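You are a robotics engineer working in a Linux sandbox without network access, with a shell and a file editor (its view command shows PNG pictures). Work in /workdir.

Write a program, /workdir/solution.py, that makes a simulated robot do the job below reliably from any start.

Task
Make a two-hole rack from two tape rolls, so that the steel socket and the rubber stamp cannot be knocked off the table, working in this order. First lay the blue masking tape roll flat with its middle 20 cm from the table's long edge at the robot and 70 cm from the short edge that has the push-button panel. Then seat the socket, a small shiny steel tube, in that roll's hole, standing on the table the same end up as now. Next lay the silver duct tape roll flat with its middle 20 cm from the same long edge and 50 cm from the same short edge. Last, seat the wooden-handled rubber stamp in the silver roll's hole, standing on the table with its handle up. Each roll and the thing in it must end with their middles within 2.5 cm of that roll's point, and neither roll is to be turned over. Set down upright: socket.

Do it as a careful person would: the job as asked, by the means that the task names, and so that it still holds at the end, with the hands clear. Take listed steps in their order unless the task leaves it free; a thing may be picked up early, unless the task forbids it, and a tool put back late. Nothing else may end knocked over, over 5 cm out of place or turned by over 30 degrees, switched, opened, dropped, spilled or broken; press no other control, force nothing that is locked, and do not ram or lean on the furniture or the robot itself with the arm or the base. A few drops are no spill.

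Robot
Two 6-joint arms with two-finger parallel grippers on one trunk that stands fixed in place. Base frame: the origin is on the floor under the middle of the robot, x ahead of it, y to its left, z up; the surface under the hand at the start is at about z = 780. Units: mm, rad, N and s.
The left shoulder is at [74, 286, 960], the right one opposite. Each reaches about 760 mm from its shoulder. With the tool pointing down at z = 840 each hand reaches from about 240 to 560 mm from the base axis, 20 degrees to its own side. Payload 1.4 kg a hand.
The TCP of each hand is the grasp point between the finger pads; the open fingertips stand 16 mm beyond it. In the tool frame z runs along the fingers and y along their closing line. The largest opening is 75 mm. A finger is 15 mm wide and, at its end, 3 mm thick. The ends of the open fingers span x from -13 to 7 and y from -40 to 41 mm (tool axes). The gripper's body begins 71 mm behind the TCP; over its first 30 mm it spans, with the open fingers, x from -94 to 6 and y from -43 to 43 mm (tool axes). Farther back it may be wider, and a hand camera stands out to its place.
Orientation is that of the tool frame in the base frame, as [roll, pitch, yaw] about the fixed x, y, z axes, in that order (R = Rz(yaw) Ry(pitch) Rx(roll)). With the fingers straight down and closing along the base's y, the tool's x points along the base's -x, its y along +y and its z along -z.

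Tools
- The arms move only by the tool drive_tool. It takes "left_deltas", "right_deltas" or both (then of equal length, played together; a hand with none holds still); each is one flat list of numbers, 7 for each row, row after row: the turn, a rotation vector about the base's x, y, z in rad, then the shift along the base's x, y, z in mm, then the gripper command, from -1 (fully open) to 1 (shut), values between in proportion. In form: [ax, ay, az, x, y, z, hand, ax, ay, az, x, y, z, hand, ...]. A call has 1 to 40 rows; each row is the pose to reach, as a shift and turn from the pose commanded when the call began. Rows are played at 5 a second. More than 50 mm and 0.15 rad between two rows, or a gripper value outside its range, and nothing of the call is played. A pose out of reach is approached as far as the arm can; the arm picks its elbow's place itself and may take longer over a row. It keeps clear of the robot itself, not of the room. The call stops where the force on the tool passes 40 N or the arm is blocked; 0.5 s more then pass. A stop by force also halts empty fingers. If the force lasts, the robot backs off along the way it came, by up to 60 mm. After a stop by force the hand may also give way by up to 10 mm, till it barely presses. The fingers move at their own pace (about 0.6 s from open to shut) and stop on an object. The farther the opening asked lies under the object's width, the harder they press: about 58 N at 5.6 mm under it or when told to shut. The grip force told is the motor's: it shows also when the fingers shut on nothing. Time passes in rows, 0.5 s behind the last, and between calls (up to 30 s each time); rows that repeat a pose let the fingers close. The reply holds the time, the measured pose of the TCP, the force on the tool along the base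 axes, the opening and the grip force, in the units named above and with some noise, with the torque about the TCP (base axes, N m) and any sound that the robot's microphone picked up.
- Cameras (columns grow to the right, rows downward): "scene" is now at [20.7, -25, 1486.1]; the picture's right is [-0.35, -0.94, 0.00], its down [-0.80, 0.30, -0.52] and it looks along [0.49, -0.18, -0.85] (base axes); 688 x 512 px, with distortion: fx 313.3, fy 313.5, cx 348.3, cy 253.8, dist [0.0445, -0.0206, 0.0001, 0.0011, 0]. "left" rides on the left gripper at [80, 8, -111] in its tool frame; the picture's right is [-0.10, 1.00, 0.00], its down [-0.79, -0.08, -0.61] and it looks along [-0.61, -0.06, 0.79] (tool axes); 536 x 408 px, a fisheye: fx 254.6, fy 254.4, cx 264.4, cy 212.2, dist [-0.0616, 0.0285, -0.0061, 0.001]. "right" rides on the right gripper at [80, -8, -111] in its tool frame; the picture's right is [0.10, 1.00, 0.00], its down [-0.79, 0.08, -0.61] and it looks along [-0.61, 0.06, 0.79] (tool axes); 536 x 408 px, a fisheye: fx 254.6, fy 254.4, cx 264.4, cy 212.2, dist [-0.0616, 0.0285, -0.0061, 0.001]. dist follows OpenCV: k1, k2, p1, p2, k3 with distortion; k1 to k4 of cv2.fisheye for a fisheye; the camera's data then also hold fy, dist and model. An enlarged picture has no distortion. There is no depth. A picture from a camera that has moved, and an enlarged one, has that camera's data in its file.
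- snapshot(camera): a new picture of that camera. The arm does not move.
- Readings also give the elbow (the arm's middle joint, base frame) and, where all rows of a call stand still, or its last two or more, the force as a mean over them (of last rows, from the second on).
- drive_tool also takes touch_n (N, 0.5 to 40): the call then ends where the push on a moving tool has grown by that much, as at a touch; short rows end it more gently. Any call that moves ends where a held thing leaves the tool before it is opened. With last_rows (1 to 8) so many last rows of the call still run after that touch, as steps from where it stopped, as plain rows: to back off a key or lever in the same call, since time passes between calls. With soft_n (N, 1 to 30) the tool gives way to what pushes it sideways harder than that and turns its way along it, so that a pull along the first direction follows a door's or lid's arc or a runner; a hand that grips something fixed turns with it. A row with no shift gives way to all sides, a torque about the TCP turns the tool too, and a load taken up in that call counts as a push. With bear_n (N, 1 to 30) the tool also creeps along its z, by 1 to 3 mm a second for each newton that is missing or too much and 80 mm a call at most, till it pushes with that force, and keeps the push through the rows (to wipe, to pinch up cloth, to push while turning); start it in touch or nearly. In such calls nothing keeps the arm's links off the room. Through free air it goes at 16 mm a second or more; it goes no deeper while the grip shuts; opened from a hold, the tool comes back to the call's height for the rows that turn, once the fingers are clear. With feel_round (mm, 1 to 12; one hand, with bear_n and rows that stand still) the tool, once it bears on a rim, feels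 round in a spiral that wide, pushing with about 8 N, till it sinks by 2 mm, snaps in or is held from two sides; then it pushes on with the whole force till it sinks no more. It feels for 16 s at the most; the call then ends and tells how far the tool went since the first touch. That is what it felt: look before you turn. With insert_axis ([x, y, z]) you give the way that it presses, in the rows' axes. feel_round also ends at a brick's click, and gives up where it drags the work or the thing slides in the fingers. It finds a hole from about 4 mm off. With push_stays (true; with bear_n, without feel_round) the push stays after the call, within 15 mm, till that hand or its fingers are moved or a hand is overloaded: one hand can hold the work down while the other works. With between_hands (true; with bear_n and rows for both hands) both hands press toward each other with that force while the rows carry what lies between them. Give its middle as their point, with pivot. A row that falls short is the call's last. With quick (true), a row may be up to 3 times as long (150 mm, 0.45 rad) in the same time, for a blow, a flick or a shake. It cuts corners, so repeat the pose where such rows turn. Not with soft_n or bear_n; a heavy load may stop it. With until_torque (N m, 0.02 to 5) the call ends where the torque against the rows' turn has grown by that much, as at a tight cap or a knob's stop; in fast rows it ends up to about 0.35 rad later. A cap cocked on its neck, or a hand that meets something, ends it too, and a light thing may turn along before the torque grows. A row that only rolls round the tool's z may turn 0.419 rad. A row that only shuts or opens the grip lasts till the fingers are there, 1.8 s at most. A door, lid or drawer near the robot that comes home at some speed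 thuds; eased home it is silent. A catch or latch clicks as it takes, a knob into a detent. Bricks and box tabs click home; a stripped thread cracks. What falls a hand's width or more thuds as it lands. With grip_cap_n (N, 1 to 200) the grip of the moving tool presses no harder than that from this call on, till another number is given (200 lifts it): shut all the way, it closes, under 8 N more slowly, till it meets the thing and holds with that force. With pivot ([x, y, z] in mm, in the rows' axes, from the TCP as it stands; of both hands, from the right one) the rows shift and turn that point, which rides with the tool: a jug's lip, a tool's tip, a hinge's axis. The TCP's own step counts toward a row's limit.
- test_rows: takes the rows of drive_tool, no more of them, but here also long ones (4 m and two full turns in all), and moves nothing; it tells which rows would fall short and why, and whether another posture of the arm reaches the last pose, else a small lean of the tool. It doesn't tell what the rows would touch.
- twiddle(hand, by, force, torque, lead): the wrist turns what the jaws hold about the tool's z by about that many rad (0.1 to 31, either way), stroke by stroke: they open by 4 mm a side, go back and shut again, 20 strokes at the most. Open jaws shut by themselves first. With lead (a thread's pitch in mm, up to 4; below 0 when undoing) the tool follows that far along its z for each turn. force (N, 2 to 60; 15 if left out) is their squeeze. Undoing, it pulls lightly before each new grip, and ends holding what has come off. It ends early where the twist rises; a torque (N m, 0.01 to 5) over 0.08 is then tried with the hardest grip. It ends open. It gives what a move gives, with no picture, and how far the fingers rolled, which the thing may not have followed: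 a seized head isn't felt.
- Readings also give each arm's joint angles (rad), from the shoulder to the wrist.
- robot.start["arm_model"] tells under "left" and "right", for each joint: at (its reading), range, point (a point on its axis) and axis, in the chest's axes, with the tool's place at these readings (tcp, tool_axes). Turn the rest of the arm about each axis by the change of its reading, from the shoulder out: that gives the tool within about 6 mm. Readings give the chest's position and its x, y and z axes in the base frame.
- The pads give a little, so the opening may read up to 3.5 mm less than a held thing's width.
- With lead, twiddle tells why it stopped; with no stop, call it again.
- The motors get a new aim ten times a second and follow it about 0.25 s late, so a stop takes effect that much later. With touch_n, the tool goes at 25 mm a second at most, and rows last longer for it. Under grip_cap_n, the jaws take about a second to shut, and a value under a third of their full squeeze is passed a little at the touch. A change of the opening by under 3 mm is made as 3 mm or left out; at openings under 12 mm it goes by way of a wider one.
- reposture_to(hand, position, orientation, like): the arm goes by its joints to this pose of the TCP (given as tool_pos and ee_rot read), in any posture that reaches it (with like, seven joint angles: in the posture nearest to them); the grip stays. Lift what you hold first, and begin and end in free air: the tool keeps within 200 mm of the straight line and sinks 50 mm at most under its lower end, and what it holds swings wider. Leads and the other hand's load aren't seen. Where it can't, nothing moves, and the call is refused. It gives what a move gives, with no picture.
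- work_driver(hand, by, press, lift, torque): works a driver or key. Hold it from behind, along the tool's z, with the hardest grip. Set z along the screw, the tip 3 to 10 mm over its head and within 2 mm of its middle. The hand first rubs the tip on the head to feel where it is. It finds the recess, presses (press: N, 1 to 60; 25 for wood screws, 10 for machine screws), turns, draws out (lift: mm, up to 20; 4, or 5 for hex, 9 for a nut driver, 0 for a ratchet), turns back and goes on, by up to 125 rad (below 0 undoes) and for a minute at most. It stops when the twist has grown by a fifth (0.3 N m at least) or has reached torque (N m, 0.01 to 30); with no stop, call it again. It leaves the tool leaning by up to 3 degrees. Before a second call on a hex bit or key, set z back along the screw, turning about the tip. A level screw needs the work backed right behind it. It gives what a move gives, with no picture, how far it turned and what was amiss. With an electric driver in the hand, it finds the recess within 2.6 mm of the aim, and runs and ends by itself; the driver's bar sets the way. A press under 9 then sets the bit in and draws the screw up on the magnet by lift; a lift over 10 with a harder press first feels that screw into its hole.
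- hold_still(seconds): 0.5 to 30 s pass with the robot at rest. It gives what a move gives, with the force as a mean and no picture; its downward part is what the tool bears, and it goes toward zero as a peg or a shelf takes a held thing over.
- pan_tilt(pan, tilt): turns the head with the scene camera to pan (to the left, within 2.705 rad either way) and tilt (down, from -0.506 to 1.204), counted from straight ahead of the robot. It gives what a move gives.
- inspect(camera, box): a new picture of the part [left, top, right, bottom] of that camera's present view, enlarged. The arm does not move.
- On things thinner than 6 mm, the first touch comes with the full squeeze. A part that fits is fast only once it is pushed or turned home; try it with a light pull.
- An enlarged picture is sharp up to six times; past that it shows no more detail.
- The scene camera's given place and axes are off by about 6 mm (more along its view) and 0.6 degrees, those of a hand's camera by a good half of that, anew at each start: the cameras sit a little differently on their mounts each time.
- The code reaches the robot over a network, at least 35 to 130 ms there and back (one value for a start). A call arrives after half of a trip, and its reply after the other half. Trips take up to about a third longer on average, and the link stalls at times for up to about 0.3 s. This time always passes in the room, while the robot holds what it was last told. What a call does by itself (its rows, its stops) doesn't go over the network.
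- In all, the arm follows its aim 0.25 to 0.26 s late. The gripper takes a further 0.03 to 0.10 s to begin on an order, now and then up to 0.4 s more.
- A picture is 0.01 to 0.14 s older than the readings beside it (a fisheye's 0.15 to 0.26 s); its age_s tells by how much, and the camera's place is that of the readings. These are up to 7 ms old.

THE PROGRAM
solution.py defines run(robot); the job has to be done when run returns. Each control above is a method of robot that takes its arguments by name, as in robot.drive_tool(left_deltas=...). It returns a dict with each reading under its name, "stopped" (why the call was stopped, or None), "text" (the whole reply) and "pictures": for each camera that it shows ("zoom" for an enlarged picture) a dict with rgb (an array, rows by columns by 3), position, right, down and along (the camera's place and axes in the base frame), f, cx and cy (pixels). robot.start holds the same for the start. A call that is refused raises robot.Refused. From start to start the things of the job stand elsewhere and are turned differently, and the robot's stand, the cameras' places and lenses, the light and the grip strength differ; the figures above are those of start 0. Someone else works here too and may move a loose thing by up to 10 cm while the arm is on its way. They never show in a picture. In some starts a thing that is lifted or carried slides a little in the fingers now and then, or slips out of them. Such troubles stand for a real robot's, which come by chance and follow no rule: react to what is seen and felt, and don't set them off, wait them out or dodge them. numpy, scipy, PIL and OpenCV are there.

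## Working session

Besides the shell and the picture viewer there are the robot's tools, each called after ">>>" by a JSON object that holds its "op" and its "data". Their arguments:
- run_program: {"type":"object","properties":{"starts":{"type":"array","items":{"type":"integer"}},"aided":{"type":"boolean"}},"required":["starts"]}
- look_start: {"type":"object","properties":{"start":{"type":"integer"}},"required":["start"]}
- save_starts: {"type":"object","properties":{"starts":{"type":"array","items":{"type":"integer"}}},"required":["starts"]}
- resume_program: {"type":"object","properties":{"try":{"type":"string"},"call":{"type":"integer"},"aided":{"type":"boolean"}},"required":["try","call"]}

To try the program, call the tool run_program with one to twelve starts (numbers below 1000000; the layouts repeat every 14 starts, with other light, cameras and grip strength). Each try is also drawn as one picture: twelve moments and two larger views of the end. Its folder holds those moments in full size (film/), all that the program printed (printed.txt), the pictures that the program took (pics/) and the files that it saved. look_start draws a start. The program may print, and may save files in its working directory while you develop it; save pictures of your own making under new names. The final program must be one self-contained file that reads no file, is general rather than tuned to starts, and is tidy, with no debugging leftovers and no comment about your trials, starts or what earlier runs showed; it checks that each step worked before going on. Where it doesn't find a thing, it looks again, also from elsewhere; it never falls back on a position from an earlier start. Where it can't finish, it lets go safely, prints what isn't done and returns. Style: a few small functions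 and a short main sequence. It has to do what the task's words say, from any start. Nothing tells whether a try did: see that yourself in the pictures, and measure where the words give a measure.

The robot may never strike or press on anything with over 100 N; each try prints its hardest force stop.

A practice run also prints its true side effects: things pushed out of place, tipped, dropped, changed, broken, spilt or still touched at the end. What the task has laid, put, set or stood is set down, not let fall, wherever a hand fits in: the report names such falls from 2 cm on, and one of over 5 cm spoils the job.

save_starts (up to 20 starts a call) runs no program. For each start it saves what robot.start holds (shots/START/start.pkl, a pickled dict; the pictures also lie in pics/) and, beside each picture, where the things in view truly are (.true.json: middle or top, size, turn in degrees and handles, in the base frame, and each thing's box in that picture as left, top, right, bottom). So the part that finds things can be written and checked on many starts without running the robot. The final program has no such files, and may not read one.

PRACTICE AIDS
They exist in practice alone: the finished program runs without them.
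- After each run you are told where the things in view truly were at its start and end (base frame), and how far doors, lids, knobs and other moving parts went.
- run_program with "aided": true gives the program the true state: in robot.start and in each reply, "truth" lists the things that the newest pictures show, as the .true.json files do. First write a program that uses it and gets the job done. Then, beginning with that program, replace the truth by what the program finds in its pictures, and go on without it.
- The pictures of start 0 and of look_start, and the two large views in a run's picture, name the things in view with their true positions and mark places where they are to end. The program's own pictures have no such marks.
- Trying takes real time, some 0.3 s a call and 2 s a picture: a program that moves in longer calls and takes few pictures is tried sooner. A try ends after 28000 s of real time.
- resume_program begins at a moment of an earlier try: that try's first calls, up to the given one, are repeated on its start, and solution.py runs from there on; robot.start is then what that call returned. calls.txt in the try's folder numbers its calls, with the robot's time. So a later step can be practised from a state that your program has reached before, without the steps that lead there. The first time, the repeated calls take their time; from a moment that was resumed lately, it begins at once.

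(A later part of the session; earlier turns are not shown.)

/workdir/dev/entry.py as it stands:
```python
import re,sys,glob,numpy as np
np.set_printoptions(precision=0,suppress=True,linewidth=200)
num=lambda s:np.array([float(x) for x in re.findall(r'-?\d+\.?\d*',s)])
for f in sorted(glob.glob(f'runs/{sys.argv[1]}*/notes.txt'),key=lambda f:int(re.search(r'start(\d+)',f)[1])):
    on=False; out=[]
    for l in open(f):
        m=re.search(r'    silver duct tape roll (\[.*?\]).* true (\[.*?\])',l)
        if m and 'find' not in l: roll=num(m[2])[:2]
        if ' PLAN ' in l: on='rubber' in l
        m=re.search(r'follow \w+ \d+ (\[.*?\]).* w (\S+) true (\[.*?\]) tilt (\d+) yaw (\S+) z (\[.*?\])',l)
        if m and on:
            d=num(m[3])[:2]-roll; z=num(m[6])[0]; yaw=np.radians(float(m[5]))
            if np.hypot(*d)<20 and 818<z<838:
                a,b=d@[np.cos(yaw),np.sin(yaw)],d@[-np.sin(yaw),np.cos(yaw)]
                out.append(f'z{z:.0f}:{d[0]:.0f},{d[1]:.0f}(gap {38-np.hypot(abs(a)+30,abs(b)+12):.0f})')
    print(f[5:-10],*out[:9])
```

```bash
cd /workdir; ls runs/011_start17 | grep -v pkl; python3 dev/slides.py 011; python3 dev/entry.py 011; for s in 17 22 23 24; do grep -B7 -A6 "no longer" runs/011_start$s/notes.txt | cut -c1-200; echo; done
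```

```text
calls.txt
film
film.png
notes.txt
pics
printed.txt
solution.py
== 011_start14
   blue mas r25 lift  27 dz -8.0 -8.0 -8.0 tilt 3 w 17.6 17.4 low [0]
   socket   r25 lift  46 dz -7.0 -7.0 -6.0 tilt 1 w 16.0 16.0 low [0]
   silver d l25 lift  28 dz -11.0 -11.0 -10.0 tilt 3 w 20.6 20.6 low [0]
   rubber s r52 lift  69 dz -22.0 -22.0 -20.0 tilt 3 w 29.4 29.4 low [-3] | The rack is complete.
== 011_start15
   blue mas r25 lift  30 dz -10.0 -10.0 -8.0 tilt 1 w 18.5 18.5 low [-1]
   socket   r25 lift  47 dz -9.0 -9.0 -8.0 tilt 1 w 18.2 18.2 low [-1]
   silver d l25 lift  10 dz -28.0 -29.0 -25.0 tilt 3 w 17.8 17.5 low [15]
   rubber s r45 lift  69 dz -24.0 -24.0 -21.0 tilt 4 w 29.7 29.7 low [-1] | The rack is complete.
== 011_start16
   blue mas r25 lift  30 dz -9.0 -9.0 -8.0 tilt 1 w 16.4 16.4 low [0]
   socket   r25 lift  47 dz -8.0 -9.0 -7.0 tilt 1 w 18.4 18.4 low [-1]
   silver d l25 lift  29 dz -9.0 -10.0 -8.0 tilt 3 w 20.8 20.8 low [-1]
   rubber s r45 lift  70 dz -23.0 -24.0 -21.0 tilt 4 w 29.6 29.6 low [-2] | The rack is complete.
== 011_start17
   blue mas r25 lift  31 dz -9.0 -9.0 -8.0 tilt 2 w 18.5 18.5 low [0]
   socket   r25 lift  51 dz -7.0 -8.0 -6.0 tilt 2 w 17.2 17.2 low [-1]
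   silver d l25 lift  29 dz -9.0 -11.0 -6.0 tilt 3 w 20.8 20.8 low [-1]
   rubber s r64 lift  70 dz -24.0 -22.0 -21.0 tilt 4 w 29.4 29.4 low [0] | The rack is complete.
== 011_start18
   blue mas r25 lift  29 dz -7.0 -9.0 -5.0 tilt 2 w 17.8 17.8 low [-1]
   socket   r45 lift  49 dz -9.0 -11.0 -7.0 tilt 3 w 15.8 15.8 low [-2]
   silver d l25 lift  28 dz -8.0 -9.0 -7.0 tilt 3 w 20.9 20.7 low [0]
   rubber s l58 lift  71 dz -25.0 -25.0 -22.0 tilt 6 w 29.7 29.7 low [0] | The rack is complete.
== 011_start19
   blue mas r25 lift  31 dz -8.0 -8.0 -6.0 tilt 1 w 18.3 18.3 low [-1]
   socket   r25 lift  49 dz -8.0 -8.0 -6.0 tilt 1 w 18.4 18.4 low [-1]
   silver d l35 lift  29 dz -12.0 -14.0 -10.0 tilt 4 w 21.3 21.3 low [-1]
   rubber s r64 lift  68 dz -24.0 -24.0 -23.0 tilt 5 w 30.0 30.0 low [1] | The rack is complete.
== 011_start20
   blue mas r25 lift  31 dz -8.0 -9.0 -7.0 tilt 1 w 18.6 18.4 low [-1]
   socket   l45 lift  44 dz -10.0 -11.0 -9.0 tilt 2 w 16.0 16.0 low [0]
   silver d l25 lift  29 dz -9.0 -10.0 -6.0 tilt 3 w 21.2 21.2 low [-1]
   rubber s l35 lift  69 dz -22.0 -23.0 -20.0 tilt 2 w 29.4 29.4 low [-2] | The rack is complete.
== 011_start21
   blue mas r25 lift  28 dz -9.0 -10.0 -7.0 tilt 2 w 18.9 18.6 low [1]
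   socket   r35 lift  48 dz -8.0 -9.0 -9.0 tilt 3 w 16.0 16.0 low [2]
   silver d l25 lift  28 dz -9.0 -9.0 -7.0 tilt 4 w 19.8 19.5 low [1]
   rubber s l58 lift  71 dz -23.0 -22.0 -21.0 tilt 8 w 29.8 29.8 low [3] | The rack is complete.
== 011_start22
   blue mas r25 lift  31 dz -8.0 -8.0 -6.0 tilt 1 w 16.7 16.7 low [-1]
   socket   r25 lift  47 dz -7.0 -7.0 -6.0 tilt 2 w 18.2 18.2 low [-1]
   silver d l25 lift  29 dz -9.0 -12.0 -8.0 tilt 2 w 19.8 19.8 low [0]
   rubber s r52 lift  71 dz -24.0 -24.0 -22.0 tilt 4 w 29.6 29.6 low [0] | The rack is complete.
== 011_start23
   blue mas r25 lift  29 dz -8.0 -9.0 -7.0 tilt 2 w 16.8 16.4 low [0]
   socket   l25 lift  46 dz -6.0 -7.0 -4.0 tilt 1 w 18.0 18.0 low [-1]
   silver d l25 lift  30 dz -12.0 -12.0 -12.0 tilt 2 w 20.8 20.8 low [0]
   rubber s l52 lift  75 dz -25.0 -27.0 -24.0 tilt 7 w 29.6 29.6 low [-1] | The rack is complete.
== 011_start24
   blue mas r25 lift  29 dz -8.0 -8.0 -5.0 tilt 2 w 17.3 17.3 low [-2]
   socket   r25 lift  48 dz -8.0 -8.0 -7.0 tilt 1 w 16.0 16.0 low [-1]
   silver d l25 lift  29 dz -10.0 -12.0 -9.0 tilt 2 w 21.1 21.1 low [0]
   rubber s l52 lift  69 dz -25.0 -26.0 -23.0 tilt 4 w 29.4 29.4 low [2] | The rack is complete.
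== 011_start25
   blue mas r25 lift  28 dz -9.0 -12.0 -8.0 tilt 2 w 15.5 15.5 low [0]
   socket   r25 lift  48 dz -7.0 -6.0 -5.0 tilt 3 w 18.1 15.9 low [0]
   silver d l25 lift  28 dz -7.0 -8.0 -8.0 tilt 3 w 20.0 20.0 low [1]
   rubber s l64 lift  72 dz -23.0 -24.0 -20.0 tilt 5 w 29.4 29.4 low [-1] | The rack is complete.
011_start14 z837:0,0(gap 6) z836:0,2(gap 4) z832:3,3(gap 3) z827:1,1(gap 5) z824:0,3(gap 3) z819:2,2(gap 4)
011_start15 z835:0,0(gap 6) z836:1,1(gap 5) z836:-1,4(gap 2) z829:0,3(gap 3) z824:-1,2(gap 4) z821:0,3(gap 3)
011_start16 z836:0,2(gap 4) z837:1,3(gap 3) z834:-1,1(gap 4) z833:0,1(gap 5) z829:2,2(gap 3) z824:1,2(gap 4)
011_start17 z837:1,1(gap 5) z837:0,2(gap 4) z834:1,1(gap 5) z828:1,3(gap 3) z824:2,1(gap 4)
011_start18 z837:1,-1(gap 4) z835:2,-5(gap 0) z830:0,-4(gap 2) z825:0,-4(gap 2) z819:1,-4(gap 2)
011_start19 z837:3,-1(gap 3) z831:2,-1(gap 4) z825:0,1(gap 5) z825:3,2(gap 3) z820:0,2(gap 4)
011_start20 z831:-1,-1(gap 4) z826:0,-3(gap 3) z820:1,-1(gap 5)
011_start21 z833:2,-2(gap 3) z836:4,-2(gap 2) z837:4,-4(gap 0) z828:2,-2(gap 3) z822:2,-3(gap 2)
011_start22 z834:0,0(gap 6) z836:0,1(gap 5) z832:2,3(gap 3) z828:5,1(gap 2) z822:4,1(gap 3)
011_start23 z837:1,-1(gap 4) z836:1,-4(gap 2) z832:1,-3(gap 3) z825:0,-3(gap 3) z820:3,-3(gap 2)
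011_start24 z835:3,-2(gap 2) z832:6,-3(gap -1) z827:4,-2(gap 1) z821:4,-3(gap 1)
011_start25 z837:-1,1(gap 5) z836:2,0(gap 5) z830:1,0(gap 5) z826:2,-1(gap 4) z821:0,-1(gap 5)
[27 t=45]   find blue masking tape roll [ 451.1 -195.9  780. ] tilt 0.0 head -0 near [ 445.9 -259.1  780. ] true [440.0, -190.0, 792.0] tilt 0 yaw 77.0 z [780.0, 805.0] 0.0s
[28 t=49]   grip 63.9 64.0 0.0 [ 436.9 -307.4  838.4] tilt 24.8 head 6
[29 t=50]   follow right 1 [ 435.9 -307.9  849.7] tilt 24.3 head 6 off [-1.  -0.5 -3.7] [ 0.   0.5 -0. ] F [0.7, -1.0, -2.7] w 64.0 
[30 t=52]   follow right 1 [ 419.1 -308.8  928. ] tilt 25.2 head 6 off [1.  0.3 1.8] [ 0.1 -0.4 -0.1] F [3.5, 0.2, -0.5] w 64.0 
[31 t=53]   follow right 1 [ 388.2 -312.1 1027.6] tilt 25.0 head 6 off [ 0.3 -0.3 -0.2] [-0.2 -0.1 -0.1] F [0.2, 0.3, -1.5] w 64.0 
[32 t=54]   follow right 1 [ 379.9 -299.1 1020.4] tilt 17.2 head 0 off [-0.1  0.9  0.4] [0.4 0.  0.5] F [-3.5, 0.4, -3.7] w 64.0 
[33 t=58]   follow right 1 [ 148.8 -591.6 1023.4] tilt 11.6 head -73 off [-1.2 -1.6  3.4] [-0.3  0.3 -0.7] F [-0.3, 2.2, -1.5] w 64.0 
[33 t=58] PRINT the blue masking tape roll is no longer where it was
[41 t=60] SURVEY k04 6.7s points [array([ 520., -137.]), array([519.2,  63. ])] eye [  31.7    7.7 1499.1]
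[41 t=60]     blue masking tape roll [ 450.6 -196.   780. ] tilt 0.0 head -0 true [440.0, -190.0, 792.0] tilt 0 yaw 77.0 z [780.0, 805.0]
[41 t=60]     silver duct tape roll [444.  226.7 780. ] tilt 0.0 head -0 true [435.0, 231.0, 804.0] tilt 0 yaw -73.0 z [780.0, 828.0]
[41 t=60]     socket [424.7  54.1 780. ] tilt 0.0 head -0 true [415.0, 59.0, 794.0] tilt 0 yaw 28.0 z [780.0, 808.0]
[41 t=60]     rubber stamp [713.3 -93.8 780. ] tilt 0.0 head 91 true [701.0, -88.0, 819.0] tilt 0 yaw -90.0 z [780.0, 858.0]
[41 t=60] PLAN blue masking tape roll right [ 457.2 -242.9  801. ] tilt 25.0 head 15 -> [ 530.4 -183.2  801. ] tilt 25.0 head 19 3.1s

[96 t=163]   find silver duct tape roll [385.7 229.5 780. ] tilt 0.0 head -0 near [423.5 159.2 780. ] true [381.0, 234.0, 804.0] tilt 0 yaw 179.0 z [780.0, 828.0] 0.0s
[97 t=166]   grip 66.2 66.1 0.1 [391.4 120.3 849.7] tilt 25.1 head -21
[98 t=167]   follow left 1 [391.1 119.9 862.9] tilt 24.9 head -21 off [-0.3 -0.4 -1.8] [0.1 0.2 0.2] F [1.7, -0.9, -0.6] w 66.1 
[99 t=169]   follow left 1 [375.2 127.6 938.4] tilt 25.1 head -21 off [1.6 0.3 1. ] [-0.2  0.1  0.2] F [0.9, -0.7, -2.0] w 66.1 
[100 t=170]   follow left 1 [ 344.4  137.4 1039.1] tilt 25.3 head -22 off [-0.8 -1.   0.3] [-0.1 -0.1 -0.4] F [0.6, 0.9, -2.1] w 66.1 
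[101 t=173]   follow left 1 [ 380.9  300.9 1020.1] tilt 17.4 head -0 off [0.9 0.9 0.1] [ 0.3 -0.2 -0.1] F [-3.3, -1.1, -1.8] w 66.1 
[102 t=177]   follow left 1 [ 150.   590.4 1019.9] tilt 11.7 head 73 off [ 0.   0.4 -0.1] [ 0.2 -0.3  0.1] F [-1.0, -3.0, -1.4] w 66.1 
[102 t=177] PRINT the silver duct tape roll is no longer where it was
[110 t=178] SURVEY k12 6.3s points [array([ 513.3, -187.8]), array([513.6,  12.2])] eye [  31.5    7.8 1506.6]
[110 t=178]     blue masking tape roll [ 511.8 -188.8  780. ] tilt 0.0 head -0 true [508.0, -183.0, 792.0] tilt 0 yaw 123.0 z [780.0, 805.0]
[110 t=178]     silver duct tape roll [385.6 229.2 780. ] tilt 0.0 head -0 true [381.0, 234.0, 804.0] tilt 0 yaw 179.0 z [780.0, 828.0]
[110 t=178]     socket [ 515.  -189.3  780. ] tilt 0.0 head -0 true [511.0, -183.0, 794.0] tilt 0 yaw 110.0 z [780.0, 808.0]
[110 t=178]     rubber stamp [ 675.4 -126.7  780. ] tilt 0.0 head 90 true [672.0, -120.0, 819.0] tilt 0 yaw -90.0 z [780.0, 858.0]
[110 t=178] PLAN silver duct tape roll left [370.  183.7 814. ] tilt 25.0 head -12 -> [483.3 -25.1 814. ] tilt 25.0 head -32 2.7s

[61 t=98]   find socket None near [376.6  89.3 780. ] true [356.0, 37.0, 794.0] tilt 0 yaw 156.0 z [780.0, 808.0] 0.0s
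[62 t=102]   grip 64.0 64.0 0.0 [367.4  93.5 837.2] tilt 24.4 head -34
[63 t=103]   follow left 1 [366.8  94.3 849.5] tilt 24.4 head -34 off [-0.6  0.8 -2.7] [-0.2  0.1 -0. ] F [1.5, -2.2, -2.5] w 64.0 
[64 t=105]   follow left 1 [351.2 103.9 925.8] tilt 24.4 head -34 off [-0.5  0.4  0.6] [-0.2  0.1  0.1] F [0.7, 0.0, -3.0] w 64.0 
[65 t=106]   follow left 1 [ 327.6  119.2 1027.9] tilt 24.5 head -34 off [ 1.  -0.2  1. ] [-0.1 -0.   0.1] F [-2.8, 1.5, -4.2] w 64.0 
[66 t=109]   follow left 1 [ 378.6  299.2 1020.9] tilt 17.4 head -0 off [-1.4 -0.8  0.9] [ 0.5 -0.2 -0.2] F [-0.2, -0.9, -0.7] w 64.0 
[67 t=113]   follow left 1 [ 148.8  594.3 1020.4] tilt 12.0 head 73 off [-1.2  4.3  0.4] [0.6 0.3 0.1] F [1.2, -0.2, 0.6] w 64.0 
[67 t=113] PRINT the socket is no longer where it was
[75 t=114] SURVEY k08 7.9s points [array([448.3, -89.4]), array([448.2, 110.6])] eye [  31.6    7.8 1499.4]
[75 t=114]     blue masking tape roll [448.6 -88.1 780. ] tilt 0.0 head -0 true [460.0, -79.0, 792.0] tilt 0 yaw 133.0 z [780.0, 805.0]
[75 t=114]     silver duct tape roll [408.8 287.3 780. ] tilt 0.0 head -0 true [420.0, 294.0, 804.0] tilt 0 yaw -144.0 z [780.0, 828.0]
[75 t=114]     socket [345.3  29.9 780. ] tilt 0.0 head -0 true [356.0, 37.0, 794.0] tilt 0 yaw 156.0 z [780.0, 808.0]
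[75 t=114]     rubber stamp [657.2  39.5 780. ] tilt 0.0 head 90 true [669.0, 48.0, 819.0] tilt 0 yaw -90.0 z [780.0, 858.0]
[75 t=114] PLAN socket left [345.3  29.9 802. ] tilt 25.0 head -43 -> [448.6 -88.1 802. ] tilt 25.0 head -45 1.8s

[27 t=50]   find blue masking tape roll None near [ 518.6 -196.8  780. ] true [542.0, -134.0, 792.0] tilt 0 yaw 129.0 z [780.0, 805.0] 0.0s
[28 t=53]   grip 64.0 64.0 0.0 [ 515.4 -245.7  834.6] tilt 24.7 head 13
[29 t=54]   follow right 1 [ 514.4 -245.3  847.3] tilt 24.0 head 13 off [-1.   0.4 -2.3] [-0.1  0.7  0. ] F [0.4, -0.9, -2.6] w 64.0 
[30 t=56]   follow right 1 [ 500.  -247.3  923. ] tilt 25.1 head 12 off [3.  2.4 0.5] [ 0.  -0.4 -0.1] F [0.1, 0.4, -2.2] w 64.0 
[31 t=58]   follow right 1 [ 468.4 -259.7 1024. ] tilt 24.7 head 13 off [ 0.7 -3.5 -0.1] [-0.4 -0.1  0.2] F [0.2, 0.5, -2.2] w 64.0 
[32 t=59]   follow right 1 [ 380.  -298.8 1022.9] tilt 17.9 head -0 off [0.  1.2 2.9] [ 0.  -0.7 -0.1] F [6.7, 0.2, 3.3] w 64.0 
[33 t=63]   follow right 1 [ 147.8 -593.1 1019.9] tilt 11.7 head -73 off [-2.2 -3.1 -0.1] [-0.3  0.1 -0.5] F [-0.9, 2.8, -2.1] w 64.0 
[33 t=63] PRINT the blue masking tape roll is no longer where it was
[41 t=64] SURVEY k04 7.8s points [array([513.4, -86.8]), array([512.2, 113.2])] eye [  31.6    7.7 1500.1]
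[41 t=64]     blue masking tape roll [ 546.8 -138.2  780. ] tilt 0.0 head -0 true [542.0, -134.0, 792.0] tilt 0 yaw 129.0 z [780.0, 805.0]
[41 t=64]     silver duct tape roll [436.2 287.  780. ] tilt 0.0 head -0 true [435.0, 291.0, 804.0] tilt 0 yaw 90.0 z [780.0, 828.0]
[41 t=64]     socket [367.9  77.7 780. ] tilt 0.0 head -0 true [366.0, 82.0, 794.0] tilt 0 yaw -76.0 z [780.0, 808.0]
[41 t=64]     rubber stamp [661.4 124.  780. ] tilt 0.0 head 90 true [658.0, 127.0, 819.0] tilt 0 yaw -90.0 z [780.0, 858.0]
[41 t=64] PLAN blue masking tape roll right [ 556.3 -184.5  801. ] tilt 25.0 head 18 -> [ 528.4 -131.7  801. ] tilt 25.0 head 25 4.6s
```

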